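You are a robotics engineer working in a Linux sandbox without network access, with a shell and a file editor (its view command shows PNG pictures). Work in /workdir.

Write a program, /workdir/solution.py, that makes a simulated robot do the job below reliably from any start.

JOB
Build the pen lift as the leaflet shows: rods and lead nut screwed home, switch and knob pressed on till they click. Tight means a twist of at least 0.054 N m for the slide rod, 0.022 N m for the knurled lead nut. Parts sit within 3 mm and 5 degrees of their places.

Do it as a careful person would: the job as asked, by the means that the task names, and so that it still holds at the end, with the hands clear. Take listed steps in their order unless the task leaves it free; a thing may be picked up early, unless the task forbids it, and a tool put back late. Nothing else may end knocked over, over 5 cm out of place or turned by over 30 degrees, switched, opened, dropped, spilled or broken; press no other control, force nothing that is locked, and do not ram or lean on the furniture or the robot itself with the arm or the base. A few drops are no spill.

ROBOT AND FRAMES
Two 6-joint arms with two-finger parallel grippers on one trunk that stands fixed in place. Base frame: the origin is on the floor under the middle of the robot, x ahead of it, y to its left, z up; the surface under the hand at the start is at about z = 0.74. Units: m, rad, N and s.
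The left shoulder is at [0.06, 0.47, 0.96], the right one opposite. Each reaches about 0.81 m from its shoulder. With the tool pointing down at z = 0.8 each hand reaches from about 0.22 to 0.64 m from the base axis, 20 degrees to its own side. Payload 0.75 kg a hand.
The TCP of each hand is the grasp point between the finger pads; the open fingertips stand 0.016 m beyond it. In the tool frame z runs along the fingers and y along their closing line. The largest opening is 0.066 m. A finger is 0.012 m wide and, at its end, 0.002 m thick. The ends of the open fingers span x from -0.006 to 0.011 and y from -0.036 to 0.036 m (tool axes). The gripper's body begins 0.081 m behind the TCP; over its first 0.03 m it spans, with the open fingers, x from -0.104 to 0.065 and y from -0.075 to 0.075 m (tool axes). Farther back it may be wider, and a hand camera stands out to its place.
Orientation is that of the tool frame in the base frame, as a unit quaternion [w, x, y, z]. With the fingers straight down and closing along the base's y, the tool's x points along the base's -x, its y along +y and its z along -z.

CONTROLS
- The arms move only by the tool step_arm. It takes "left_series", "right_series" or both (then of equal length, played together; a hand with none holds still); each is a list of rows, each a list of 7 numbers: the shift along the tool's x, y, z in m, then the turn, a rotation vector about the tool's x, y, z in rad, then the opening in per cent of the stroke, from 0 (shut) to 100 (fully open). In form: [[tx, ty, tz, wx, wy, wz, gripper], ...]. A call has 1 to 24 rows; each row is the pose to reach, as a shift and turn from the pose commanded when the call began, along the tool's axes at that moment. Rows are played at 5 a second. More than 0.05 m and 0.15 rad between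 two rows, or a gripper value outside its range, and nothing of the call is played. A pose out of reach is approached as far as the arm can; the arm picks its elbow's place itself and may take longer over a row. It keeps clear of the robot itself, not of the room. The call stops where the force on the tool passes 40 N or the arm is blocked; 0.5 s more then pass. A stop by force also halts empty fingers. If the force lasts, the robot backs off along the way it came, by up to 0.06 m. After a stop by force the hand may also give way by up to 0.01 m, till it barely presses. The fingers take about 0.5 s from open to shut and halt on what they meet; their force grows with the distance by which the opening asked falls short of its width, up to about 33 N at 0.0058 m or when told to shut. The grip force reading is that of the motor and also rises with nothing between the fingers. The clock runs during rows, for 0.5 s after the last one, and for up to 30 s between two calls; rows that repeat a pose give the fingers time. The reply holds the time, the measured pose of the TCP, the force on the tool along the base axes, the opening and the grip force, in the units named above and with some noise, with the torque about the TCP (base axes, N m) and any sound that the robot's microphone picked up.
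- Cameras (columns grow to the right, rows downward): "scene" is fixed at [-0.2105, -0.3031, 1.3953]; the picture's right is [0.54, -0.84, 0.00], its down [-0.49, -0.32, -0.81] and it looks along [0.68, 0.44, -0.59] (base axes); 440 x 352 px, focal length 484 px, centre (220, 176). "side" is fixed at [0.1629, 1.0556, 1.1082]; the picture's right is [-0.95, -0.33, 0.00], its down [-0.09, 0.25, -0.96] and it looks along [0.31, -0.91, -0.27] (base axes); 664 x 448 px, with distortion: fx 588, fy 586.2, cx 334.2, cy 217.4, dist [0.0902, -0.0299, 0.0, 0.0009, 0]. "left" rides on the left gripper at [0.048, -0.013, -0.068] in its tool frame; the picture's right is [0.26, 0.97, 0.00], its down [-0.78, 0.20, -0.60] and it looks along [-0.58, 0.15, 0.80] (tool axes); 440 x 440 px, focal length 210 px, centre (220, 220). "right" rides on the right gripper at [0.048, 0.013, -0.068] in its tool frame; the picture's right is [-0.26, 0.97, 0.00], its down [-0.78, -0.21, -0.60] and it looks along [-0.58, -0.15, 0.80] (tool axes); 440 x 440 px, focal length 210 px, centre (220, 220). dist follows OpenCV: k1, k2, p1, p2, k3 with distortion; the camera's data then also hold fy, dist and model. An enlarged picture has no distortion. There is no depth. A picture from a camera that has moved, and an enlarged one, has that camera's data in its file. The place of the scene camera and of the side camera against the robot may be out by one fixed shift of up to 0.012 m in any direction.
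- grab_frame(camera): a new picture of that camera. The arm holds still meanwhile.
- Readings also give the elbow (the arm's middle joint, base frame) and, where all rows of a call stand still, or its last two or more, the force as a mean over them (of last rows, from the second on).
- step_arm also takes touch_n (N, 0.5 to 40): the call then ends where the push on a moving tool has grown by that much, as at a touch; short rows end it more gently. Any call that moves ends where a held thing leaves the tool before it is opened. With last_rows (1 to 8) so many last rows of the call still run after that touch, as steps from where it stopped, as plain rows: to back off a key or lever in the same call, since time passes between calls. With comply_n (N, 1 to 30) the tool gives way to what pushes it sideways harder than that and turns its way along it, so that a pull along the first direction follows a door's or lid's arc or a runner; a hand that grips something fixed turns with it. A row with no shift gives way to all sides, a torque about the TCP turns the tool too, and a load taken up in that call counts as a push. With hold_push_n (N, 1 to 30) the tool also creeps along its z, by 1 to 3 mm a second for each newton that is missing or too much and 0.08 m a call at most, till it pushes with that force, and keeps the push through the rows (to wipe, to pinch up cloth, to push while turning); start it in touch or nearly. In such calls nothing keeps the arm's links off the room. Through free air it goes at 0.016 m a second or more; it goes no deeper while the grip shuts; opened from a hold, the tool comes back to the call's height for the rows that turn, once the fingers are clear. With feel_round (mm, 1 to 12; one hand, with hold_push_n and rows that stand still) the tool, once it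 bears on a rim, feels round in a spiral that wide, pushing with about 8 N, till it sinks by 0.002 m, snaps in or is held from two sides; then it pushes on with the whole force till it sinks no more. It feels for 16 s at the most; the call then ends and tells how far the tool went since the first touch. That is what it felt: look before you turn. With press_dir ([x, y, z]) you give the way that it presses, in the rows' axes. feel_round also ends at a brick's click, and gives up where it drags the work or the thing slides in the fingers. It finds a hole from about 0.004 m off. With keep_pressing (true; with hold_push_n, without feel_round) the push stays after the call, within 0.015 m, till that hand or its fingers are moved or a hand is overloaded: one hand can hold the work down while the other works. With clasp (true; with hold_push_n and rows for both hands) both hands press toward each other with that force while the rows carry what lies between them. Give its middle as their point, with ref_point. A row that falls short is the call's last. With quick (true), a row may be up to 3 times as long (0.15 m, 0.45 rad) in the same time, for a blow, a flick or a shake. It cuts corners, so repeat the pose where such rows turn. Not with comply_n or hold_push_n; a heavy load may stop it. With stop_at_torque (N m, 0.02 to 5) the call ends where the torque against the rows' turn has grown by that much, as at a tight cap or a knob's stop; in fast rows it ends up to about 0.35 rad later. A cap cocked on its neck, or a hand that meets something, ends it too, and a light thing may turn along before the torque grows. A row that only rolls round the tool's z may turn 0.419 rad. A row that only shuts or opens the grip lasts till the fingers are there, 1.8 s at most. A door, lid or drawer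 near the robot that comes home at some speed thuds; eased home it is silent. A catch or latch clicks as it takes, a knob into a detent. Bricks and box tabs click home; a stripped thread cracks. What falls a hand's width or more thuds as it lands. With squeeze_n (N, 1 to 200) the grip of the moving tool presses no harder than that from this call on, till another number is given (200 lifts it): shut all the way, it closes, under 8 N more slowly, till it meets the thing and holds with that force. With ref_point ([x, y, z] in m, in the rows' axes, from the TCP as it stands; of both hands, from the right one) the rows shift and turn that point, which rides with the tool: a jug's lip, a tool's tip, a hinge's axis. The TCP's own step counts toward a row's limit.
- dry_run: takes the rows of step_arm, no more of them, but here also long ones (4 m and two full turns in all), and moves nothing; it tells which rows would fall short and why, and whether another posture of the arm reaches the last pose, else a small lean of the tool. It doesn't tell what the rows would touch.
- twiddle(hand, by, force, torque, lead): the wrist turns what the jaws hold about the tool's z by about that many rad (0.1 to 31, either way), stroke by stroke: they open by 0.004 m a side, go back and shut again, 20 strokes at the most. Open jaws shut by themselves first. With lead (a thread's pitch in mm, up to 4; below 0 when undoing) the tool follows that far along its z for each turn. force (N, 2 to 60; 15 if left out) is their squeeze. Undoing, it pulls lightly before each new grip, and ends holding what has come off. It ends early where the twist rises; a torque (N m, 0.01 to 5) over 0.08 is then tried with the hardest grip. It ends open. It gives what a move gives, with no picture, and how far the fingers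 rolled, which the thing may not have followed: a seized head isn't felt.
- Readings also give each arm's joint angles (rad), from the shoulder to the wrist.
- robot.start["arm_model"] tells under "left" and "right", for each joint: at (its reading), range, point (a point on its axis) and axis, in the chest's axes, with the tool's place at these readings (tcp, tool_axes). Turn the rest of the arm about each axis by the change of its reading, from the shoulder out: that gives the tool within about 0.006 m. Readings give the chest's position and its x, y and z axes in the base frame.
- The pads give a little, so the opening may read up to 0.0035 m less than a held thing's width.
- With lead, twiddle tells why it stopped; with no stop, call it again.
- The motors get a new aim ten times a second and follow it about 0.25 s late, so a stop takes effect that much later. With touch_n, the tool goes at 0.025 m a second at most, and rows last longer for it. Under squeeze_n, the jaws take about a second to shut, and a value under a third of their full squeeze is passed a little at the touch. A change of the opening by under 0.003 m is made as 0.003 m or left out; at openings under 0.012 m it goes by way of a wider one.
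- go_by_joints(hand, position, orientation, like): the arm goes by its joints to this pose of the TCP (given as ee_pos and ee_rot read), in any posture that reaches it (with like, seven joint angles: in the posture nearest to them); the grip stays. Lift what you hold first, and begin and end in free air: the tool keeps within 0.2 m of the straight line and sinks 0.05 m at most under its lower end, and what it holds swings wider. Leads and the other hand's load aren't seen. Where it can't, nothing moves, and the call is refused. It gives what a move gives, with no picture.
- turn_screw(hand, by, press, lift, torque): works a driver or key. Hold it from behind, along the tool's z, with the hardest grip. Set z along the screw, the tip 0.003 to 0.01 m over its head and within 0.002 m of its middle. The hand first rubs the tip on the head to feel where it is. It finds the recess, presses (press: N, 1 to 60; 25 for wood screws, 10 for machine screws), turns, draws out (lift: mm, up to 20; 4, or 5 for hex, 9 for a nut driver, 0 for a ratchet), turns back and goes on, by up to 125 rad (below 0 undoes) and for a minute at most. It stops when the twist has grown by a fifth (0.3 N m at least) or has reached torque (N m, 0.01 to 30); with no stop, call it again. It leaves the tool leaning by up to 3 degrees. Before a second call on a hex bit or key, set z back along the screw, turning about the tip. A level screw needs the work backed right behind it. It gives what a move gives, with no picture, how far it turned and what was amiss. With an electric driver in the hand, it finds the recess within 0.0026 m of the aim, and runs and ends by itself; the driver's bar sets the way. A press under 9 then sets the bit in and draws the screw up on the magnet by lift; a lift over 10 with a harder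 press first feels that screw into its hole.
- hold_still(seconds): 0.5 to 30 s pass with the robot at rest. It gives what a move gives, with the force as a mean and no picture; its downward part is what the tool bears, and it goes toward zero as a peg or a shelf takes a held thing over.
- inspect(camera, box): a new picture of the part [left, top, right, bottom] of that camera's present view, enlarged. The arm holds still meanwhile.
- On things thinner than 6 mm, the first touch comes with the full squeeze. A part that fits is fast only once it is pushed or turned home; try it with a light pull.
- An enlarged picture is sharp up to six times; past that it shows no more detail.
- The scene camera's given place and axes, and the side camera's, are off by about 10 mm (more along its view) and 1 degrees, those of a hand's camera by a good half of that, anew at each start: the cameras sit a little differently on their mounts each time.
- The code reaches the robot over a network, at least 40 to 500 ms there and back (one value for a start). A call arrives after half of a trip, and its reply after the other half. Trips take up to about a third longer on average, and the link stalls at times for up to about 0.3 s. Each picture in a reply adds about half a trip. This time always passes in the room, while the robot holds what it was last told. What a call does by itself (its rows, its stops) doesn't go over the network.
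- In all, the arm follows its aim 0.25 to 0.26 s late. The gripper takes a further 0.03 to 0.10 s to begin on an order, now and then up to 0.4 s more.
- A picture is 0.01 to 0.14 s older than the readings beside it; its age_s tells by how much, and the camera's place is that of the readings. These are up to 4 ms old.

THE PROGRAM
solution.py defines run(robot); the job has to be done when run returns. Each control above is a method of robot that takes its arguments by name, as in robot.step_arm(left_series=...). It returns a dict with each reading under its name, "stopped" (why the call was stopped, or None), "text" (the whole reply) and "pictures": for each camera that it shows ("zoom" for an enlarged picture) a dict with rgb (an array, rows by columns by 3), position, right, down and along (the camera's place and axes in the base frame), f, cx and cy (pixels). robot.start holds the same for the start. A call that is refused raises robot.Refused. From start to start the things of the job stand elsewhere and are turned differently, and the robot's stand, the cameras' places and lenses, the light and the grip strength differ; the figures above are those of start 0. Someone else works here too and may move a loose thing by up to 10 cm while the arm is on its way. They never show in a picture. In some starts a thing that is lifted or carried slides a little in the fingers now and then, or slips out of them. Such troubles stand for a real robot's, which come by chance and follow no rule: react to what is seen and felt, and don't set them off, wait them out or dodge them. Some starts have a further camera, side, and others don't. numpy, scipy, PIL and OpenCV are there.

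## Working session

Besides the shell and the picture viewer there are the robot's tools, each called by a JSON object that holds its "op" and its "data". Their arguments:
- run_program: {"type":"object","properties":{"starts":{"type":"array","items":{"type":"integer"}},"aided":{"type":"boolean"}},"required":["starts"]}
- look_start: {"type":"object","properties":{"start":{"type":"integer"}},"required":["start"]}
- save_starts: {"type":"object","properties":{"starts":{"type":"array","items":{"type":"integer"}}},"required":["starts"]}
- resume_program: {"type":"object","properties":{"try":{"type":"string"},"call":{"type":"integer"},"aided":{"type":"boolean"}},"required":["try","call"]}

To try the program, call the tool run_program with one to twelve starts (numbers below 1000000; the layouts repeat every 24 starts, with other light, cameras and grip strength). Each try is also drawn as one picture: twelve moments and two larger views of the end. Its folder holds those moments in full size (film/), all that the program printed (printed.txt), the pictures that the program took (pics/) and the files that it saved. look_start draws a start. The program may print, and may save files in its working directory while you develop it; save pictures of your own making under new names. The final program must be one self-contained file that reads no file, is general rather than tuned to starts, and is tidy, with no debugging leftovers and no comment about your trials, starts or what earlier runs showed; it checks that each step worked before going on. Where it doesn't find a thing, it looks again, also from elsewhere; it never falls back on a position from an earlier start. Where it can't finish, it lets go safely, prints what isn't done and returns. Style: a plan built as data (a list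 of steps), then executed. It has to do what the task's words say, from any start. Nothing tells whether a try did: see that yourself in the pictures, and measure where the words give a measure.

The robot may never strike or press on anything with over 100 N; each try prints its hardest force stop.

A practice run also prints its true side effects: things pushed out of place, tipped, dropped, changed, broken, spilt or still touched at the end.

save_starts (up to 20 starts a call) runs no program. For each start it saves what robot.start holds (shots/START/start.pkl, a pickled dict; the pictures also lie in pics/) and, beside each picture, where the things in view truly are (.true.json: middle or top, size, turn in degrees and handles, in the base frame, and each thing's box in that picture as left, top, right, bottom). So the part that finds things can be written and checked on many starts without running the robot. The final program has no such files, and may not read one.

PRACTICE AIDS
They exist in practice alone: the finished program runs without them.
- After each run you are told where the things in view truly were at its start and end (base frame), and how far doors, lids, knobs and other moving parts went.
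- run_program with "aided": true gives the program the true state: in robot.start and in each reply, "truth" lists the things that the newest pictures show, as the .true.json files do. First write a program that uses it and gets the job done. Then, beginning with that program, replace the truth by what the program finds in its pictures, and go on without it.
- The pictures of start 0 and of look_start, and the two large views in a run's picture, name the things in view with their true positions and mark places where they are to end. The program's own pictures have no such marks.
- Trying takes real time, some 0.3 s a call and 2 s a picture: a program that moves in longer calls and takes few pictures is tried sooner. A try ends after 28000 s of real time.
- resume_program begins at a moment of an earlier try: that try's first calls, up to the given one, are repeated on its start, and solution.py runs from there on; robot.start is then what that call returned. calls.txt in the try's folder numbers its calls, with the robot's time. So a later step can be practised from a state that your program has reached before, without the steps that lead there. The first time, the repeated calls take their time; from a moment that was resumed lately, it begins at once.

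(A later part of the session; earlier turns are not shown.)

```bash
cd /workdir && cat src/a_kin.py src/b_fit.py
```

```text
import time

import cv2
import numpy as np
from scipy import ndimage
from scipy.optimize import least_squares
from scipy.spatial.transform import Rotation

EX, EY, EZ = np.eye(3)
MM = 0.001
TABLE = 0.74


# ---------------------------------------------------------------- geometry

def unit(v):
    return v / np.maximum(np.linalg.norm(v, axis=-1, keepdims=True), 1e-12)


def norm(v):
    return float(np.linalg.norm(v))


def wrap(a, period=2 * np.pi):
    return (a + period / 2) % period - period / 2


def turn(w):
    """Rotation matrix of a rotation vector."""
    return cv2.Rodrigues(np.asarray(w, float))[0]


def turn_vector(R):
    return Rotation.from_matrix(R).as_rotvec()


def nearest_rotation(M):
    return Rotation.from_matrix(M).as_matrix()


def frame(p=(0, 0, 0), R=None):
    T = np.eye(4)
    T[:3, 3] = p
    if R is not None:
        T[:3, :3] = R
    return T


def inv(T):
    return frame(-T[:3, :3].T @ T[:3, 3], T[:3, :3].T)


def apply(T, points):
    return np.asarray(points, float) @ T[:3, :3].T + T[:3, 3]


def shifted(T, d):
    return frame(T[:3, 3] + d, T[:3, :3])


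def angle_between(a, b):
    return float(np.arctan2(norm(np.cross(a, b)), np.dot(a, b)))


def swing(a, b):
    """The smallest rotation that takes direction a to direction b."""
    axis = np.cross(a, b)
    if norm(axis) < 1e-9:
        axis = np.cross(a, EX if abs(a[0]) < 0.9 else EY)
    return turn(unit(axis) * angle_between(a, b))


def blend(A, B, s):
    R = turn(s * turn_vector(B[:3, :3] @ A[:3, :3].T)) @ A[:3, :3]
    return frame(A[:3, 3] + s * (B[:3, 3] - A[:3, 3]), R)


def heading(a):
    return np.array([np.cos(a), np.sin(a), 0.0])


def tool_axes(azimuth, pitch=0.0):
    """Fingers down and the camera on the side `azimuth`; pitch > 0 lifts the camera over the fingers."""
    return turn(EZ * azimuth) @ np.diag([1.0, -1.0, -1.0]) @ turn(EY * pitch)


# ---------------------------------------------------------------- arm kinematics

class Kinematics:
    """A six-joint arm with a spherical wrist, measured from the robot's own arm model."""
    JOINTS = [0, 1, 3, 4, 5, 6]

    def __init__(self, start, hand):
        model = start["arm_model"][hand]
        at = np.array(model["at"])[self.JOINTS]
        points = np.array(model["point"])[self.JOINTS]
        axes = np.array(model["axis"])[self.JOINTS]
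        self.low, self.high = np.array(model["range"])[self.JOINTS].T
        self.side = float(np.sign(axes[0, 2]))
        self.shoulder = points[1] + np.round(start["chest position"], 3)
        upper = points[2] - points[1]
        self.upper = norm(upper)
        self.fore = round(norm(points[4] - points[2]), 3)
        self.hand = norm(np.array(model["tcp"]) - points[4])
        self.crank = np.arctan2(upper @ heading(self.side * at[0]), upper[2]) - at[1]
        tool = frame(self.shoulder - points[1] + model["tcp"], nearest_rotation(np.array(model["tool_axes"]).T))
        self.zero = self.inverse(tool, 1.0, -1.0) - at

    def chain(self, q):
        """The tool's pose, and a point on each joint's axis with that axis."""
        s = self.side
        R1 = turn(EZ * s * q[0])
        R3 = R1 @ turn(EY * (q[1] + q[2]))
        R4 = R3 @ turn(EZ * s * q[3])
        R5 = R4 @ turn(EY * q[4])
        elbow = self.shoulder + R1 @ turn(EY * (q[1] + self.crank))[:, 2] * self.upper
        wrist = elbow + R3[:, 2] * self.fore
        T = frame(wrist + R5[:, 2] * self.hand, R5 @ turn(EZ * s * q[5]))
        points = np.array([self.shoulder, self.shoulder, elbow, wrist, wrist, wrist])
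        axes = np.array([s * EZ, R1[:, 1], R1[:, 1], s * R3[:, 2], R4[:, 1], s * R5[:, 2]])
        return T, points, axes

    def forward(self, q):
        return self.chain(q)[0]

    def jacobian(self, q):
        T, points, axes = self.chain(q)
        return np.vstack([np.cross(axes, T[:3, 3] - points).T, axes.T])

    def inverse(self, T, stretch=0.992, margin=0.03):
        """Joint angles for a tool pose (elbow up, wrist not flipped), or None."""
        d = T[:3, 3] - T[:3, 2] * self.hand - self.shoulder
        reach = norm(d)
        if not 0.16 < reach < stretch * (self.upper + self.fore):
            return None
        yaw = np.arctan2(d[1], d[0])
        bend = np.arccos((reach ** 2 - self.upper ** 2 - self.fore ** 2) / (2 * self.upper * self.fore))
        lean = (np.arctan2(np.hypot(d[0], d[1]), d[2])
                - np.arctan2(self.fore * np.sin(bend), self.upper + self.fore * np.cos(bend)))
        W = (turn(EZ * yaw) @ turn(EY * (lean + bend))).T @ T[:3, :3]
        q = np.array([self.side * yaw, lean - self.crank, bend + self.crank,
                      self.side * np.arctan2(W[1, 2], W[0, 2]), np.arccos(np.clip(W[2, 2], -1, 1)),
                      self.side * np.arctan2(W[2, 1], -W[2, 0])])
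        return q if np.all(q > self.low + margin) and np.all(q < self.high - margin) else None


# ---------------------------------------------------------------- pictures and model fitting

class View:
    """A picture with its lens, the camera's pose and the pixels that the fingers leave free."""

    def __init__(self, picture, pose, free=None):
        self.rgb = np.ascontiguousarray(picture["rgb"])
        self.f = float(picture["f"])
        self.centre = np.array([picture["cx"], picture["cy"]]) - 0.5
        self.size = np.array(self.rgb.shape[1::-1])
        self.pose = pose
        self.free = np.ones(self.rgb.shape[:2], bool) if free is None else free
        self.smooth = cv2.GaussianBlur(self.rgb.astype(np.float32), (0, 0), 0.7)

    def seen_from(self, pose):
        """The same picture, with the camera's pose given in another frame."""
        other = object.__new__(View)
        other.__dict__.update(self.__dict__, pose=pose)
        return other

    def project(self, points):
        c = apply(inv(self.pose), points)
        return c[..., :2] / np.maximum(c[..., 2:], 1e-3) * self.f + self.centre

    def depth(self, point):
        return (point - self.pose[:3, 3]) @ self.pose[:3, 2]

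    def ray(self, uv):
        xy = (np.asarray(uv, float) - self.centre) / self.f
        return np.concatenate([xy, np.ones_like(xy[..., :1])], -1) @ self.pose[:3, :3].T

    def on_level(self, uv, z):
        d = self.ray(uv)
        return self.pose[:3, 3] + d * (z - self.pose[2, 3]) / np.minimum(d[..., 2:], -1e-3)

    def shows(self, uv, border=3):
        inside = np.all((uv > border) & (uv < self.size - 1 - border), axis=-1)
        ij = np.clip(np.round(uv), 0, self.size - 1).astype(int)
        return inside & self.free[ij[..., 1], ij[..., 0]]

    def sample(self, uv, image=None):
        grid = uv.reshape(len(uv), -1, 2).astype(np.float32)
        image = self.smooth if image is None else image
        values = cv2.remap(image, grid, None, cv2.INTER_LINEAR, borderMode=cv2.BORDER_REPLICATE)
        return values.reshape(*uv.shape[:-1], -1)

    def edges_across(self, uv, normals, reach):
        """Offsets and strengths (0 to 1) of the colour edges along each normal."""
        steps = np.arange(-reach - 2, reach + 3.0)
        line = uv[:, None] + steps[:, None] * normals[:, None]
        sideways = np.array([-2.0, 0.0, 2.0])[:, None] * (normals[:, ::-1] * [1, -1])[:, None]
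        colour = self.sample(line[:, :, None] + sideways[:, None]).mean(2)
        g = np.linalg.norm(colour[:, 2:] - colour[:, :-2], axis=2) / 2
        a, b, c = g[:, :-2], g[:, 1:-1], g[:, 2:]
        peak = (b > a) & (b >= c) & self.shows(line[:, 2:-2], 1)
        offsets = steps[2:-2] + np.where(peak, (a - c) / np.minimum(2 * (a - 2 * b + c), -1e-6), 0)
        floor = 3.0 + 0.03 * colour[:, 2:-2].mean(2)
        return offsets, peak * b ** 2 / (b ** 2 + floor ** 2)


class Shape:
    """The edges of a part and the solids that hide them; built in mm, kept in m."""

    def __init__(self, step=2.0):
        self.step = step
        self.points, self.tangents = np.zeros((0, 3)), np.zeros((0, 3))
        self.flank = np.zeros(0)
        self.drums, self.blocks = np.zeros((0, 5)), np.zeros((0, 6))

    def _add(self, points, tangents, flank=0.0):
        self.points = np.vstack([self.points, points * MM])
        self.tangents = np.vstack([self.tangents, np.broadcast_to(tangents, points.shape)])
        self.flank = np.r_[self.flank, np.full(len(points), flank * MM)]
        return self

    def line(self, a, b, flank=0.0):
        a, b = np.array(a, float), np.array(b, float)
        n = max(1, int(norm(b - a) / self.step + 0.3719))
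        return self._add(a + ((np.arange(n) + 0.5) / n)[:, None] * (b - a), unit(b - a), flank)

    def ring(self, r, z, at=(0, 0)):
        a = np.linspace(0, 2 * np.pi, max(20, int(2 * np.pi * r / self.step)), endpoint=False)
        return self._add(np.c_[at[0] + r * np.cos(a), at[1] + r * np.sin(a), z + 0 * a],
                         np.c_[-np.sin(a), np.cos(a), 0 * a])

    def drum(self, r, z0, z1, at=(0, 0), rims=(0, 1)):
        self.drums = np.vstack([self.drums, np.array([*at, r, z0, z1]) * MM])
        for i in rims:
            self.ring(r, (z0, z1)[i], at)
        return self.line([*at, z0], [*at, z1], r).line([*at, z0], [*at, z1], -r)

    def oblong(self, x0, x1, y0, y1, z, corner=0.0):
        for y in (y0, y1):
            self.line([x0 + corner, y, z], [x1 - corner, y, z])
        for x in (x0, x1):
            self.line([x, y0 + corner, z], [x, y1 - corner, z])
        return self

    def solid(self, x0, x1, y0, y1, z0, z1):
        self.blocks = np.vstack([self.blocks, np.array([x0, y0, z0, x1, y1, z1]) * MM])
        return self

    def block(self, x0, x1, y0, y1, z0, z1, corner=0.0):
        self.oblong(x0, x1, y0, y1, z0, corner).oblong(x0, x1, y0, y1, z1, corner)
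        return self.solid(x0, x1, y0, y1, z0, z1)

    def outline_from(self, eye):
        """Edge points as seen from `eye`: those on a drum's axis move out to its flanks."""
        d = eye[:2] - self.points[:, :2]
        distance = np.maximum(np.linalg.norm(d, axis=1), 1e-6)
        u = d / distance[:, None]
        r = np.abs(self.flank)
        c = np.minimum(r / distance, 1.0)
        points = self.points.copy()
        points[:, :2] += (r * c)[:, None] * u + (self.flank * np.sqrt(1 - c * c))[:, None] * u[:, ::-1] * [-1, 1]
        return points, c < 0.9

    def hides(self, eye, points, grow=-0.15 * MM):
        """Which points lie behind or inside the solids, as seen from `eye`."""
        d = points - eye
        d = np.where(np.abs(d) < 1e-9, 1e-9, d)[:, None]
        hidden = np.zeros(len(points), bool)
        if len(self.blocks):
            t0, t1 = (self.blocks[:, :3] - grow - eye) / d, (self.blocks[:, 3:] + grow - eye) / d
            near, far = np.minimum(t0, t1).max(2), np.maximum(t0, t1).min(2)
            hidden |= np.any((near < far) & (near < 1) & (far > 0), axis=1)
        if len(self.drums):
            o = eye[:2] - self.drums[:, :2]
            a, b = np.sum(d[..., :2] ** 2, 2), np.sum(d[..., :2] * o, 2)
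            root = np.sqrt(np.maximum(b * b - a * (np.sum(o * o, 1) - (self.drums[:, 2] + grow) ** 2), 0))
            t0 = (self.drums[:, 3] - grow - eye[2]) / d[..., 2]
            t1 = (self.drums[:, 4] + grow - eye[2]) / d[..., 2]
            near = np.maximum((-b - root) / a, np.minimum(t0, t1))
            far = np.minimum((-b + root) / a, np.maximum(t0, t1))
            hidden |= np.any((near < far) & (near < 1) & (far > 0), axis=1)
        return hidden


class Group:
    """Several shapes that move as one."""

    def __init__(self, members):
        self.members = [(shape, at, inv(at)) for shape, at in members]
        self.points = np.vstack([apply(at, shape.points) for shape, at in members])
        self.tangents = np.vstack([shape.tangents @ at[:3, :3].T for shape, at in members])

    def outline_from(self, eye):
        parts = [(at, *shape.outline_from(apply(back, eye))) for shape, at, back in self.members]
        return np.vstack([apply(at, p) for at, p, _ in parts]), np.concatenate([keep for _, _, keep in parts])

    def hides(self, eye, points, grow=-0.15 * MM):
        return np.any([shape.hides(apply(back, eye), apply(back, points), grow)
                       for shape, _, back in self.members], axis=0)


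def visible_edges(view, shape, pose, screens=()):
    """Indices, places, pixels and picture normals of the edge points that the view shows."""
    eye = view.pose[:3, 3]
    local, keep = shape.outline_from(apply(inv(pose), eye))
    points = apply(pose, local)
    uv = view.project(points)
    index = np.flatnonzero(keep & (view.depth(points) > 0.01) & view.shows(uv))
    index = index[~shape.hides(apply(inv(pose), eye), local[index])]
    for other, at in screens:
        index = index[~other.hides(apply(inv(at), eye), apply(inv(at), points[index]), 0.7 * MM)]
    points, uv = points[index], uv[index]
    along = unit(view.project(points + 1e-4 * shape.tangents[index] @ pose[:3, :3].T) - uv)
    return index, points, uv, along[:, ::-1] * [1, -1]


def edge_rows(view, points, normals, pivot):
    """How each point moves along its picture normal when the part shifts, or turns about `pivot`."""
    c = apply(inv(view.pose), points)
    g = np.c_[normals, -np.sum(normals * c[:, :2], 1) / c[:, 2]] * (view.f / c[:, 2:])
    g = g @ view.pose[:3, :3].T
    return np.c_[g, np.cross(points - pivot, g)]


def nudged(pose, x, pivot):
    R = turn(x[3:])
    return frame(pivot + x[:3] + R @ (pose[:3, 3] - pivot), R @ pose[:3, :3])


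def spread(shift, tilt, yaw=None, height=None):
    """A pose's uncertainty, from mm and degrees."""
    return np.r_[np.array([shift, shift, shift if height is None else height]) * MM,
                 np.radians([tilt, tilt, tilt if yaw is None else yaw])]


class Fit:
    """Pulls a shape's edges onto the edges in some views, from a guess with a known spread."""

    def __init__(self, views, shape, guess, doubt, start=None, reach=2 * MM, screens=(), pivot=None):
        pose = guess if start is None else start
        local = shape.points.mean(0) if pivot is None else pivot
        prior = np.diag(1 / doubt ** 2)
        self.pose, self.support, self.count, self.information = pose, 0.0, 0, np.zeros((6, 6))
        self.strain = 0.0
        finest = min(max(v.depth(apply(pose, local)), 0.03) / v.f for v in views)
        levels = max(2, int(np.ceil(np.log2(max(reach / finest, 1.0)))) + 2)
        for level in range(levels):
            centre = apply(pose, local)
            off = np.r_[centre - apply(guess, local), turn_vector(pose[:3, :3] @ guess[:3, :3].T)]
            looks = [self._look(v, shape, pose, centre, reach / 2 ** level, screens) for v in views]
            looks = [look for look in looks if look]
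            if not looks:
                self.support = 0.0
                return
            x = np.zeros(6)
            for _ in range(4):
                H, g, weights = np.zeros((6, 6)), np.zeros(6), []
                for rows, offsets, strengths, sigma in looks:
                    w = strengths * np.exp(-0.5 * ((offsets - (rows @ x)[:, None]) / sigma) ** 2)
                    best = np.arange(len(w)), w.argmax(1)
                    weighted = rows.T * w[best] / sigma ** 2
                    H += weighted @ rows
                    g += weighted @ offsets[best]
                    weights.append(w[best])
                x = np.linalg.solve(H + prior, g - prior @ off)
            pose = nudged(pose, x, centre)
        weights = np.concatenate(weights)
        self.pose, self.pivot, self.information = pose, apply(pose, local), H
        self.support, self.count = float(weights.mean()), len(weights)
        self.strain = norm((off + x) / doubt)

    @staticmethod
    def _look(view, shape, pose, centre, reach, screens):
        _, points, uv, normals = visible_edges(view, shape, pose, screens)
        if len(points) < 5:
            return None
        sigma = float(np.clip(reach * view.f / np.median(view.depth(points)), 1.0, 16.0))
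        return (edge_rows(view, points, normals, centre), *view.edges_across(uv, normals, int(2 * sigma) + 2), sigma)


class EdgeMap:
    """Edge strength by direction in a shrunken picture, for sliding outlines over it."""
    BINS = 8

    def __init__(self, view, scale, pad):
        self.view, self.scale, self.pad = view, min(scale, 1.0), int(pad * min(scale, 1.0)) + 1
        image = cv2.resize(view.smooth, None, fx=self.scale, fy=self.scale, interpolation=cv2.INTER_AREA)
        gx, gy = cv2.Sobel(image, -1, 1, 0) / 8, cv2.Sobel(image, -1, 0, 1) / 8
        xx, xy, yy = (cv2.transform(p, np.ones((1, 3))) for p in (gx * gx, gx * gy, gy * gy))
        total = xx + yy + 1e-6
        free = cv2.resize(view.free.astype(np.uint8), total.shape[::-1], interpolation=cv2.INTER_NEAREST)
        strength = total / (total + (4 + 0.04 * image[..., 1]) ** 2)
        self.maps = []
        for a in np.arange(self.BINS) * np.pi / self.BINS:
            c, s = float(np.cos(a)), float(np.sin(a))
            share = (c * c * xx + 2 * c * s * xy + s * s * yy) / total
            layer = np.where(free, strength * share * share * share, np.float32(0.15))
            layer = 0.5 * (layer + cv2.dilate(layer, np.ones((3, 3), np.uint8)))
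            self.maps.append(np.pad(layer, self.pad + 1))

    def slide(self, shape, pose, screens=(), most=150):
        """The best score of the shape's outline within the pad, and the pose shifted there."""
        view, side = self.view, 2 * self.pad + 1
        _, points, uv, normals = visible_edges(view, shape, pose, screens)
        if len(uv) < 10:
            return 0.0, pose
        pick = np.linspace(0, len(uv) - 1, min(most, len(uv))).astype(int)
        bins = np.round(np.arctan2(normals[pick, 1], normals[pick, 0]) / np.pi * self.BINS).astype(int) % self.BINS
        total = np.zeros((side, side), np.float32)
        for (u, v), b in zip(((uv[pick] + 0.5) * self.scale).astype(int) + 1, bins):
            total += self.maps[b][v:v + side, u:u + side]
        _, best, _, where = cv2.minMaxLoc(total)
        middle, eye = points.mean(0), view.pose[:3, 3]
        aim = view.ray(view.project(middle) + (np.array(where) - self.pad) / self.scale)
        return best / len(pick), shifted(pose, eye + unit(aim) * norm(middle - eye) - middle)
```

```bash
cd /workdir && cat src/c_hand.py src/d_arm.py src/e_parts.py
```

```text
# ---------------------------------------------------------------- the gripper's shape

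STROKE = 66 * MM
PADS = np.array([3.3, 0.0, 15.3]) * MM
# Sections of a finger in mm: z, least and greatest x, inner and outer y beyond half the opening.
FINGER = np.array([[15.3, -1.6, 8.3, 0.0, 2.0], [-20, -14.3, 15.4, 3.5, 15.5], [-38, -21, 23, 5.3, 23],
                   [-49, -25, 29, 6.7, 25], [-64, -24, 27, 8, 25], [-81, -18, 21, 8, 26]])


def finger_corners(width, side, sections=FINGER):
    corners = [[[x, side * (y + width / 2 / MM), z] for x, y in ((x0, y0), (x1, y0), (x1, y1), (x0, y1))]
               for z, x0, x1, y0, y1 in sections]
    return np.array(corners) * MM


def finger_outline(width):
    """The edges of the fingers that the hand's own camera sees against the room."""
    shape = Shape(1.0)
    for side in (-1, 1):
        y = width / 2 / MM - 0.07
        inner, outer = np.array([-1.59, side * y, 15.34]), np.array([8.25, side * (y + 2.03), 15.34])
        shape.line(inner, [8.25, side * y, 15.34])
        shape.line(inner, inner + 55 * np.array([-0.359, side * 0.101, -1]))
        shape.line(outer, outer + 36 * np.array([0.199, side * 0.443, -1]))
    return shape


def free_of_fingers(view, width):
    """The pixels not covered by the fingers; the view's pose is given in the tool frame."""
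    covered = np.zeros(view.rgb.shape[:2], np.uint8)
    for side in (-1, 1):
        uv = np.clip(view.project(finger_corners(width, side)), -3e4, 3e4)
        for pair in zip(uv, uv[1:]):
            cv2.fillConvexPoly(covered, cv2.convexHull(np.vstack(pair).round().astype(np.int32)), 1)
    grow = 2 * int(1.5 + view.f / 250) + 1
    return cv2.dilate(covered, np.ones((grow, grow), np.uint8)) == 0


def fit_camera_mount(picture, nominal, width):
    """Where the camera truly sits in the tool frame, judged from the fingers in its picture."""
    view, shape = View(picture, nominal), finger_outline(width)
    edges = EdgeMap(view, 0.5, 50)
    guesses = [edges.slide(shape, frame(nominal[:3, :3] @ [x, y, z]))
               for x in (-0.008, 0, 0.008) for y in (-0.008, 0, 0.008) for z in np.arange(-7, 8) * 0.003]
    guesses.sort(key=lambda guess: -guess[0])
    fits = [Fit([view], shape, np.eye(4), spread(10, 1), start, 3 * MM, pivot=nominal[:3, 3])
            for _, start in guesses[:4]]
    best = max(fits, key=lambda fit: fit.support * fit.count)
    return inv(best.pose) @ nominal, best.support


# ---------------------------------------------------------------- one arm

class Trouble(Exception):
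    """A move or a check did not go as it should."""


def picture_pose(picture):
    return frame(picture["position"], nearest_rotation(np.array([picture[k] for k in ("right", "down", "along")]).T))


class Arm:
    """An arm with its hand camera. Poses are true ones: the joint readings plus calibrated offsets."""
    # How far a joint rests from its aim (sag) and lags behind it (slack), in rad; the shoulder's grow with its load.
    SAG = np.array([0.0, 3.0, 7.0, 0.0, 1.0, 0.0]) * 1e-3
    SLACK = np.array([2.8, 8.5, 8.5, 3.2, 4.0, 3.0]) * 1e-3
    LOAD_SAG, LOAD_SLACK = np.eye(6)[1] * 3.0e-3, np.eye(6)[1] * 1.85e-3

    def __init__(self, robot, hand):
        self.robot, self.hand = robot, hand
        self.kin = Kinematics(robot.start, hand)
        self.offsets = np.zeros(6)
        self.bias = np.zeros((2, 6))
        self.opening = STROKE
        self.take(robot.start)
        self.aim, self.aim_known = self.q, False
        picture = robot.start["pictures"][hand]
        self.given_mount, self.pictures = inv(self.reading) @ picture_pose(picture), 1
        self.mount, self.mount_support = fit_camera_mount(picture, self.given_mount, self.width)

    def take(self, reply):
        w, x, y, z = reply[self.hand + "_ee_rot"]
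        self.reply = reply
        self.reading = frame(reply[self.hand + "_ee_pos"], Rotation.from_quat([x, y, z, w]).as_matrix())
        self.width = reply[self.hand + "_gripper_width"]
        q = self.kin.inverse(self.reading, 1.0, -1.0)
        self.q = np.array(reply[self.hand + "_joint angles"])[self.kin.JOINTS] if q is None else q

    def pose_at(self, q):
        return self.kin.forward(q + self.offsets)

    @property
    def pose(self):
        return self.pose_at(self.q)

    def joints_for(self, pose, stretch=0.985):
        """Joint readings at which the tool truly has this pose, or None if the arm can't hold it well."""
        q = self.kin.inverse(pose, stretch, 0.08)
        return None if q is None or q[4] < 0.15 else q - self.offsets

    def lag(self, q, direction):
        """Reading minus aim for joints that last moved in this direction (-1 to 1 each)."""
        T, points, _ = self.kin.chain(q)
        levers = (np.array([points[2], points[3], points[3] + 0.09 * T[:3, 2]]) - points[0])
        load = 9.81 * np.dot([0.75, 0.35, 0.8], levers @ heading(self.kin.side * q[0]))
        learnt = (self.bias[0] * (1 - direction) + self.bias[1] * (1 + direction)) / 2
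        return self.SAG + self.LOAD_SAG * load - direction * (self.SLACK + self.LOAD_SLACK * load) + learnt

    def restate_aim(self):
        """Tell the motors an absolute aim again; needed in free air at the start and after a stop."""
        aim = self.q - self.lag(self.q, 0)
        T = self.kin.forward(aim)
        x, y, z, w = Rotation.from_matrix(T[:3, :3]).as_quat().tolist()
        self.take(self.robot.go_by_joints(hand=self.hand, position=T[:3, 3].tolist(), orientation=[w, x, y, z],
                                          like=np.insert(aim, 2, 0).tolist()))
        self.aim, self.aim_known = aim, True

    def play(self, aims, **options):
        """Send the motors through these aims, with rows in between where they lie too far apart."""
        rows = [self.aim]
        for aim in aims:
            last = rows[-1]
            step = self.kin.jacobian((aim + last) / 2) @ (aim - last)
            n = int(max(norm(step[:3]) / 0.04, norm(step[3:]) / 0.135)) + 1
            rows += [last + (aim - last) * (i + 1) / n for i in range(n)]
        for first in range(1, len(rows), 24):
            back = inv(self.kin.forward(self.aim))
            steps = [back @ self.kin.forward(aim) for aim in rows[first:first + 24]]
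            series = [[*T[:3, 3].tolist(), *turn_vector(T[:3, :3]).tolist(), 100 * self.opening / STROKE]
                      for T in steps]
            self.take(self.robot.step_arm(**{self.hand + "_series": series}, **options))
            self.aim = rows[first + len(steps) - 1]
            if self.reply["stopped"]:
                self.aim, self.aim_known = self.q - self.lag(self.q, 0), False
                raise Trouble(f"the {self.hand} arm was stopped: {self.reply['stopped']}")

    def follow(self, path, learn=True):
        """Move through joint readings, taking up the joints' slack first and easing into the last one."""
        path = [self.q, *path]
        last = path[-1] - path[-2]
        directions = [np.clip((b - a) / 0.0008, -1, 1) for a, b in zip(path, path[1:])]
        aims = [self.q - self.lag(self.q, 0.85 * directions[0])]
        aims += [q - self.lag(q, d) for q, d in zip(path[1:], directions)]
        size = max(np.abs(last).max(), 1e-6)
        aims[-1:] = [aims[-1] - last * min(share, most / size) for share, most in ((0.4, 0.03), (0.1, 0.006), (0, 0))]
        self.play(aims)
        if learn:
            miss = np.clip(self.q - path[-1], -0.008, 0.008)
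            self.bias += 0.12 * miss * np.abs(directions[-1]) + 0.25 * miss * np.clip(
                [-directions[-1], directions[-1]], 0, 1)

    def line_to(self, pose, step=12 * MM):
        here = self.pose
        n = int(max(norm(pose[:3, 3] - here[:3, 3]) / step,
                    norm(turn_vector(pose[:3, :3] @ here[:3, :3].T)) / 0.12)) + 1
        path = [self.joints_for(blend(here, pose, (i + 1) / n), 0.997) for i in range(n)]
        if any(q is None for q in path):
            raise Trouble(f"the {self.hand} arm can't reach there")
        return path

    def glide(self, pose, learn=True, step=12 * MM):
        self.follow(self.line_to(pose, step), learn)

    def settle(self, pose, point=PADS, within=0.5 * MM, tries=6):
        """Move to a pose, then correct until the given point of the tool is where it belongs."""
        self.glide(pose)
        for _ in range(tries):
            miss = apply(pose, point) - apply(self.pose, point)
            if norm(miss * [1, 1, 0.5]) < within:
                break
            skew = norm(turn_vector(pose[:3, :3] @ self.pose[:3, :3].T))
            self.glide(pose if skew > 0.015 else shifted(self.pose, miss))
        return apply(pose, point) - apply(self.pose, point)

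    def grip(self, opening, **options):
        self.opening = float(np.clip(opening, 0, STROKE))
        self.play([self.aim] * 3, **options)

    def look(self, point=None, radius=None):
        """A picture from the hand camera: the whole view, or enlarged round a point."""
        if point is None:
            return self.view_of(self.robot.grab_frame(camera=self.hand)["pictures"][self.hand])
        lens = View(self.robot.start["pictures"][self.hand], self.pose @ self.mount)
        across = unit(np.cross(point - lens.pose[:3, 3], lens.pose[:3, :2].T))
        uv = lens.project(point + radius * np.vstack([across, -across]))
        return self.look_in((uv.min(0) + uv.max(0)) / 2, np.ptp(uv, axis=0).max())

    def look_in(self, centre, side):
        full = len(self.robot.start["pictures"][self.hand]["rgb"])
        side = int(np.clip(side, full / 6 + 1, full - 2))
        left, top = np.clip(np.asarray(centre) - side / 2, 0, full - side).astype(int).tolist()
        return self.view_of(self.robot.inspect(camera=self.hand,
                                               box=[left, top, left + side, top + side])["pictures"]["zoom"])

    def view_of(self, picture):
        given = picture_pose(picture)
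        self.pictures += 1
        self.given_mount = blend(self.given_mount, inv(self.reading) @ given, 1 / self.pictures)
        q = self.kin.inverse(given @ inv(self.given_mount), 1.0, -1.0)
        self.q = self.q if q is None else q
        view = View(picture, self.mount)
        view.free = free_of_fingers(view, self.width)
        view.arm, view.q, view.pose = self, self.q, self.pose @ self.mount
        return view


# ---------------------------------------------------------------- the things of the job (sizes in mm)

BOARD_TOP = 9 * MM
ROD_X, ROD_Y = 52.0, 10.0


def board_shape():
    return Shape(6.0).block(-109.8, 109.8, -109.8, 109.8, 0, 9, corner=2)


def base_shape():
    shape = Shape(3.0).oblong(-84.7, 84.7, -54.7, 54.7, 13.8, 2).oblong(-85, 85, -55, 55, 0, 2)
    shape.solid(-84.8, 84.8, -54.8, 54.8, 0, 13.8)
    for x in (-ROD_X, ROD_X):
        shape.drum(10.6, 13.8, 30, (x, ROD_Y)).ring(4.45, 30, (x, ROD_Y))
    shape.block(-25.6, 25.6, ROD_Y - 25.6, ROD_Y + 25.6, 13.8, 21.4, 1)
    return shape.oblong(-21.5, 21.5, ROD_Y - 21.5, ROD_Y + 21.5, 21.4, 1)
```

```bash
cd /workdir && cat src/f_survey.py exp/rec.py exp/e8.py tools/dev.py tools/show.py tools/t_cal.py tools/lay.py
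```

```text
# ---------------------------------------------------------------- calibration on the boards

def upright(x, y, z, yaw):
    return frame([x, y, z], turn(EZ * yaw))


def yaw_of(pose):
    return float(np.arctan2(pose[1, 0], pose[0, 0]))


def table_grid(cell, z):
    x, y = np.meshgrid(np.arange(0.16, 0.86, cell), np.arange(-0.6, 0.86, cell), indexing="ij")
    return np.stack([x, y, np.full_like(x, z)], -1)


def votes(views, images, points):
    """The mean of per-view images at these points, and how many views show each point."""
    total, count = 0.0, 0.0
    for view, image in zip(views, images):
        uv = view.project(points)
        shown = view.shows(uv) & (unit(points - view.pose[:3, 3])[..., 2] < -0.5)
        total, count = total + shown[..., None] * view.sample(uv, image), count + shown
    return total / np.maximum(count, 1)[..., None], count


def wooden(view):
    r, g, b = np.moveaxis(view.smooth + 3, -1, 0)
    return ((r > g) & (r < 1.55 * g) & (b < 0.92 * g) & (b > 0.42 * g) & (g > 45)).astype(np.float32)


def find_boards(views, z):
    """Rough poses of the two wooden boards, the left one first."""
    cell = 8 * MM
    points = table_grid(cell, z + BOARD_TOP)
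    wood = votes(views, [wooden(view) for view in views], points)[0][..., 0].astype(np.float32)
    around = (np.indices((45, 45)).transpose(1, 2, 0) - 22) * cell
    yaws, scores = np.radians(np.arange(-135, -45, 3)), []
    for yaw in yaws:
        out = np.abs(around @ turn(EZ * yaw)[:2, :2]).max(2)
        inside, rim = out < 0.11, (out > 0.11) & (out < 0.135)
        scores.append(cv2.filter2D(wood, -1, (inside / inside.sum() - rim / rim.sum()).astype(np.float32)))
    best, boards = np.max(scores, 0) * (np.abs(points[..., 1] - 0.15) < 0.55), []
    for _ in range(2):
        at = np.unravel_index(best.argmax(), best.shape)
        boards.append(upright(*points[at][:2], z, yaws[np.argmax(scores, 0)[at]]))
        best[np.linalg.norm(points - points[at], axis=2) < 0.2] = 0
    return sorted(boards, key=lambda pose: -pose[1, 3])


def rough_sightings(views, shape, poses):
    """Fits of the boards' outlines to the wood-coloured areas, for arms that are not calibrated yet."""
    sightings = []
    for view in views:
        plain = view.seen_from(view.pose)
        plain.smooth = cv2.GaussianBlur(np.dstack([cv2.medianBlur(wooden(view), 5) * 100] * 3), (0, 0), 1.2)
        edges = EdgeMap(plain, 0.33, 0.2 * view.f)
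        for index, pose in enumerate(poses):
            turned = [pose @ frame(R=turn(EZ * yaw)) for yaw in (-0.06, 0, 0.06)]
            start = max((edges.slide(shape, guess) for guess in turned), key=lambda found: found[0])[1]
            fit = Fit([plain], shape, pose, spread(30, 3), start, 8 * MM)
            if fit.count > 50 and fit.support > 0.35:
                sightings.append((view, index, fit))
    return sightings


def calibrate(arms, sightings, poses, looseness=1.0):
    """Joint offsets, table height and landmark poses that make all sightings of the landmarks agree."""
    own_error = np.diag(spread(0.7 * looseness, 0.12 * looseness) ** 2)
    rows = []
    for view, index, fit in sightings:
        H = fit.information / (4 * looseness ** 2)
        values, vectors = np.linalg.eigh(H @ np.linalg.inv(np.eye(6) + own_error @ H))
        rows.append((view, index, inv(view.pose) @ fit.pose, apply(inv(fit.pose), fit.pivot),
                     (vectors * np.sqrt(np.maximum(values, 0))).T))

    def unpack(x):
        mounts = [nudged(arm.mount, np.r_[0, 0, 0, tip, 0], PADS) for arm, tip in zip(arms, x[12:16].reshape(2, 2))]
        return x[:12].reshape(2, 6), mounts, [upright(a, b, x[16], yaw) for a, b, yaw in x[17:].reshape(-1, 3)]

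    def misses(x):
        offsets, mounts, marks = unpack(x)
        out = []
        for view, index, in_camera, pivot, weight in rows:
            a = arms.index(view.arm)
            seen = view.arm.kin.forward(view.q + offsets[a]) @ mounts[a] @ in_camera
            skew = seen[:3, :3] @ marks[index][:3, :3].T
            out.append(weight @ np.r_[apply(seen, pivot) - apply(marks[index], pivot),
                                      (skew - skew.T)[[2, 0, 1], [1, 2, 0]] / 2])
        return np.array(out)

    x = np.r_[arms[0].offsets, arms[1].offsets, np.zeros(4), poses[0][2, 3],
              np.ravel([[*T[:2, 3], yaw_of(T)] for T in poses])]
    expected = np.r_[np.zeros(16), TABLE, x[17:]]
    doubt = np.r_[np.full(12, 0.05), np.full(4, 0.004), 0.002, np.full(len(x) - 17, 0.1)]
    for _ in range(12):
        miss = misses(x)
        slopes = np.stack([(misses(x + 1e-5 * e) - miss) / 1e-5 for e in np.eye(len(x))], -1)
        step = np.zeros(len(x))
        for _ in range(8):
            size = np.linalg.norm(miss + slopes @ step, axis=1, keepdims=True)
            trust = 1 / np.sqrt(1 + (size / max(2.5, np.median(size))) ** 2)
            step = -np.linalg.lstsq(np.vstack([(trust[..., None] * slopes).reshape(-1, len(x)), np.diag(1 / doubt)]),
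                                    np.r_[(trust * miss).ravel(), (x - expected) / doubt], rcond=None)[0]
        x = x + step
        if np.abs(step).max() < 3e-4:
            break
    (arms[0].offsets, arms[1].offsets), (arms[0].mount, arms[1].mount), marks = unpack(x)
    return marks, float(np.median(size))

import pickle, os
np.set_printoptions(precision=1,suppress=True,linewidth=200)
class Rec:
    """dev only: logs every call and reply"""
    def __init__(s, robot):
        s.r=robot; s.start=robot.start; s.Refused=robot.Refused; s.tag=''; s.n=0
        s.f=open('calls.pkl','wb'); pickle.dump(('start','',{},robot.start),s.f)
    def __getattr__(s,name):
        def call(**kw):
            r=getattr(s.r,name)(**kw); s.n+=1; s.last=r
            q=dict(r); q['pictures']={k:dict(p,rgb=cv2.imencode('.jpg',np.asarray(p['rgb'])[:,:,::-1],[cv2.IMWRITE_JPEG_QUALITY,97,cv2.IMWRITE_JPEG_SAMPLING_FACTOR,cv2.IMWRITE_JPEG_SAMPLING_FACTOR_444])[1]) for k,p in (r.get('pictures') or {}).items()}
            pickle.dump((name,s.tag,kw,q),s.f); s.f.flush()
            return r
        return call
def vantage(a,target,d,az,side):
    out=np.arctan2(*(target-a.kin.shoulder)[1::-1])
    for lean in np.arange(0,1.0,0.05):
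        R=turn(heading(out)*side-heading(out+np.pi/2)*lean)@tool_axes(out+np.pi+az)
        dd=max(d,(0.985-target[2])/-R[2,2])
        q=a.joints_for(frame(target-R[:,2]*dd,R),0.96)
        if q is not None: return q
def run(robot):
    robot=Rec(robot)
    A={h:Arm(robot,h) for h in ('left','right')}
    for a in A.values(): a.restate_aim()
    S={'left':[(.35,.1,0,0),(.56,.1,1.0,0),(.57,.3,-1.0,0),(.35,.3,-2.2,0.3),(.35,.5,-1.2,-0.3),(.58,.48,0,0),(.55,.66,1.2,0),(.42,.42,2.4,0.3),(.45,.2,2.2,-0.3)],
       'right':[(.33,-.32,0,0),(.55,-.32,1.0,0),(.57,-.1,-1.0,0),(.35,-.1,-2.2,0.3),(.42,-.12,-0.7,-0.3),(.45,.08,0.8,0),(.42,-.1,2.3,0.2)]}
    for h,o,sg in (('right','left',1),('left','right',-1)):
        A[o].follow([A[o].joints_for(frame([0.3,sg*0.6,1.05],tool_axes(np.pi)))]); a=A[h]
        for x,y,az,side in S[h]:
            P=np.array([x,y,0.74]); a.follow([vantage(a,P,0.25,az,side)]); robot.tag=h
            a.look(); a.look_in((220,110),220)
import sys,pickle,glob,json,os
sys.path.insert(0,'/workdir/tools')
for _f in sorted(glob.glob('/workdir/src/*.py')): exec(compile(open(_f).read(),_f,'exec'))
from mont import mont
np.set_printoptions(precision=2,suppress=True,linewidth=200)
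def campose(p):
    U,_,V=np.linalg.svd(np.array([p['right'],p['down'],p['along']]).T); return frame(p['position'],U@V)
def pic(r): return list(r['pictures'].values())[0]
def draw(view,items,s=2,screens=()):
    im=cv2.resize(view.rgb[:,:,::-1],None,fx=s,fy=s,interpolation=cv2.INTER_CUBIC)
    cols=[(255,0,255),(0,255,255),(255,255,0),(0,255,0)]
    for k,(sh,T) in enumerate(items):
        _,_,uv,_=visible_edges(view,sh,T,screens)
        for u in uv: cv2.circle(im,tuple((((u+.5)*s-.5)*16).astype(int).tolist()),10 if s<2 else 16,cols[k%4],-1,cv2.LINE_AA,4)
    return im
def ortho(view,T,x0,x1,y0,y1,z,res):
    X,Y=np.meshgrid(np.arange(x0,x1,res),np.arange(y1,y0,-res))
    uv=view.project(apply(T,np.stack([X,Y,0*X+z],-1)*MM)).astype(np.float32)
    im=cv2.remap(view.rgb[:,:,::-1].copy(),uv,None,cv2.INTER_CUBIC)
    g=10 if res>0.1 else 2
    if res>0.4: g=20
    for x in range(int(np.ceil(x0/g))*g,x1,g):
        for y in range(int(np.ceil(y0/g))*g,y1,g):
            cv2.circle(im,(int((x-x0)/res),int((y1-y)/res)),2 if x%(5*g)==0 and y%(5*g)==0 else 1,(0,0,255) if x==0 or y==0 else (255,255,0),-1)
    return im
def calls(run):
    f=open(glob.glob(f'/workdir/runs/{run}*/calls.pkl')[0] if not os.path.exists(f'/workdir/runs/{run}/calls.pkl') else f'/workdir/runs/{run}/calls.pkl','rb'); L=[]
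    while True:
        try: L.append(pickle.load(f))
        except Exception: return L
def unjpg(p):
    return dict(p,rgb=cv2.imdecode(p['rgb'],1)[:,:,::-1]) if np.ndim(p['rgb'])<3 else p
def readpose(r,h):
    q=r[h+'_ee_rot']; return frame(r[h+'_ee_pos'],Rotation.from_quat([*q[1:],q[0]]).as_matrix())
from plot import plot,grid
NOM=dict(left=np.array([13,1,6,-47,-11,-5])*1e-3,right=np.array([-6,1.4,4.5,22,-3,15])*1e-3)
class Fake:
    def __init__(s,st): s.start=st
def replay(run,nominal=False,upto=None):
    """arms and hand views (with .index, .tag) of a recorded run"""
    L=calls(run)[:upto]; A={h:Arm(Fake(L[0][3]),h) for h in ('left','right')}; V=[]
    if nominal:
        for h in A: A[h].offsets=NOM[h].copy()
    for i,(n,t,kw,r) in enumerate(L):
        if n in('grab_frame','inspect'):
            if kw['camera'] in A: v=A[kw['camera']].view_of(unjpg(pic(r))); v.index,v.tag=i,t; V.append(v)
        else:
            for a in A.values(): a.take(r)
    return A,V,L
from lay import truth
def surveyed(s):
    C=pickle.load(open('/workdir/view/cal.pkl','rb'))[s]; A,V,L=replay(f'013_start{s}' if s<12 else f'014_start{s}')
    for a,o,m in zip(A.values(),C[0],C[2]): a.offsets,a.mount=o,m
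    for v in V: v.pose=v.arm.pose_at(v.q)@v.arm.mount
    return A,V,C[1]
# usage: show.py RUN cols scale idx...   (call indices; a:b ranges of pictures)
exec(open('/workdir/tools/dev.py').read())
L=calls(sys.argv[1]); I=[]
for a in sys.argv[4:]:
    if ':' in a: lo,hi=map(int,a.split(':')); I+=list(range(lo,min(hi,len(L))))
    elif a.isdigit(): I.append(int(a))
    else: I+=[i for i,c in enumerate(L) if c[0]==a or c[1]==a]
I=[i for i in I if L[i][3]['pictures']]
mont([unjpg(pic(L[i][3]))['rgb'][:,:,::-1].copy() for i in I],'view/m.png',int(sys.argv[2]),float(sys.argv[3]),['%d %s'%(i,L[i][1]) for i in I])
exec(open('/workdir/tools/dev.py').read())
np.set_printoptions(precision=1); OUT={}
for s in range(12):
    A,V,L=replay(f'013_start{s}'); arms=list(A.values()); t=time.time(); W=V[::2]; sh=board_shape()
    P=find_boards(W,0.74); log=[]
    def upd():
        for v in V: v.pose=v.arm.pose_at(v.q)@v.arm.mount
    S=rough_sightings(W,sh,P); P,c=calibrate(arms,S,P,4); upd(); log+=[len(S),c]
    tb=[t for t in truth(s) if 'base' in t['name']][0]
    for it in range(2):
        if it: P.append(upright(*tb['centre'][:2],P[0][2,3],np.radians(tb['yaw'])))
        S=[(v,i,Fit([v],[sh,sh,base_shape()][i],T,spread(*[(6,1),(3,.4)][it]),None,[5,3][it]*MM)) for v in V for i,T in enumerate(P)]
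        S=[x for x in S if x[2].count>40 and x[2].support>0.4]
        P,c=calibrate(arms,S,P); upd(); log+=[len(S),c]
    print(s,np.array(log),arms[0].offsets*1000,arms[1].offsets*1000,(P[2][:3,3]-[*tb['centre'][:2],.74])*1000,round(time.time()-t,1))
    OUT[s]=([a.offsets for a in arms],P,[a.mount for a in arms])
pickle.dump(OUT,open('view/cal.pkl','wb'))
import json,glob,pickle,collections
import numpy as np
def truth(s):
    T={}
    for ss in (s,s+24):
      for f in glob.glob(f'/workdir/shots/{ss}/pics/*.true.json'):
        for t in json.load(open(f))['things']:
            T[(t['name'],tuple(np.round(t['centre'],2)))]=t
    return list(T.values())
if __name__=='__main__':
    A=collections.defaultdict(list)
    for s in range(24):
        for t in truth(s): A[t['name']].append((s,t))
    for n,L in A.items():
        c=np.array([t['centre'] for s,t in L])
        print(n,len(L),L[0][1]['size'],c.min(0),c.max(0),'foot',sorted(set(t['foot_top_z'][0] for s,t in L)),'tilt',[(s,t['tilt']) for s,t in L if t['tilt']])
    for n in ('pen lift base','lead screw motor','pen carriage','top bridge'):
        print(n,[(s,t['centre'][0],t['centre'][1],int(t['yaw'])) for s,t in A[n]])
    for s in range(40):
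        st=pickle.load(open(f'/workdir/shots/{s}/start.pkl','rb'))
        print(s,{c:p['f'] for c,p in st['pictures'].items()},end='; ')
```

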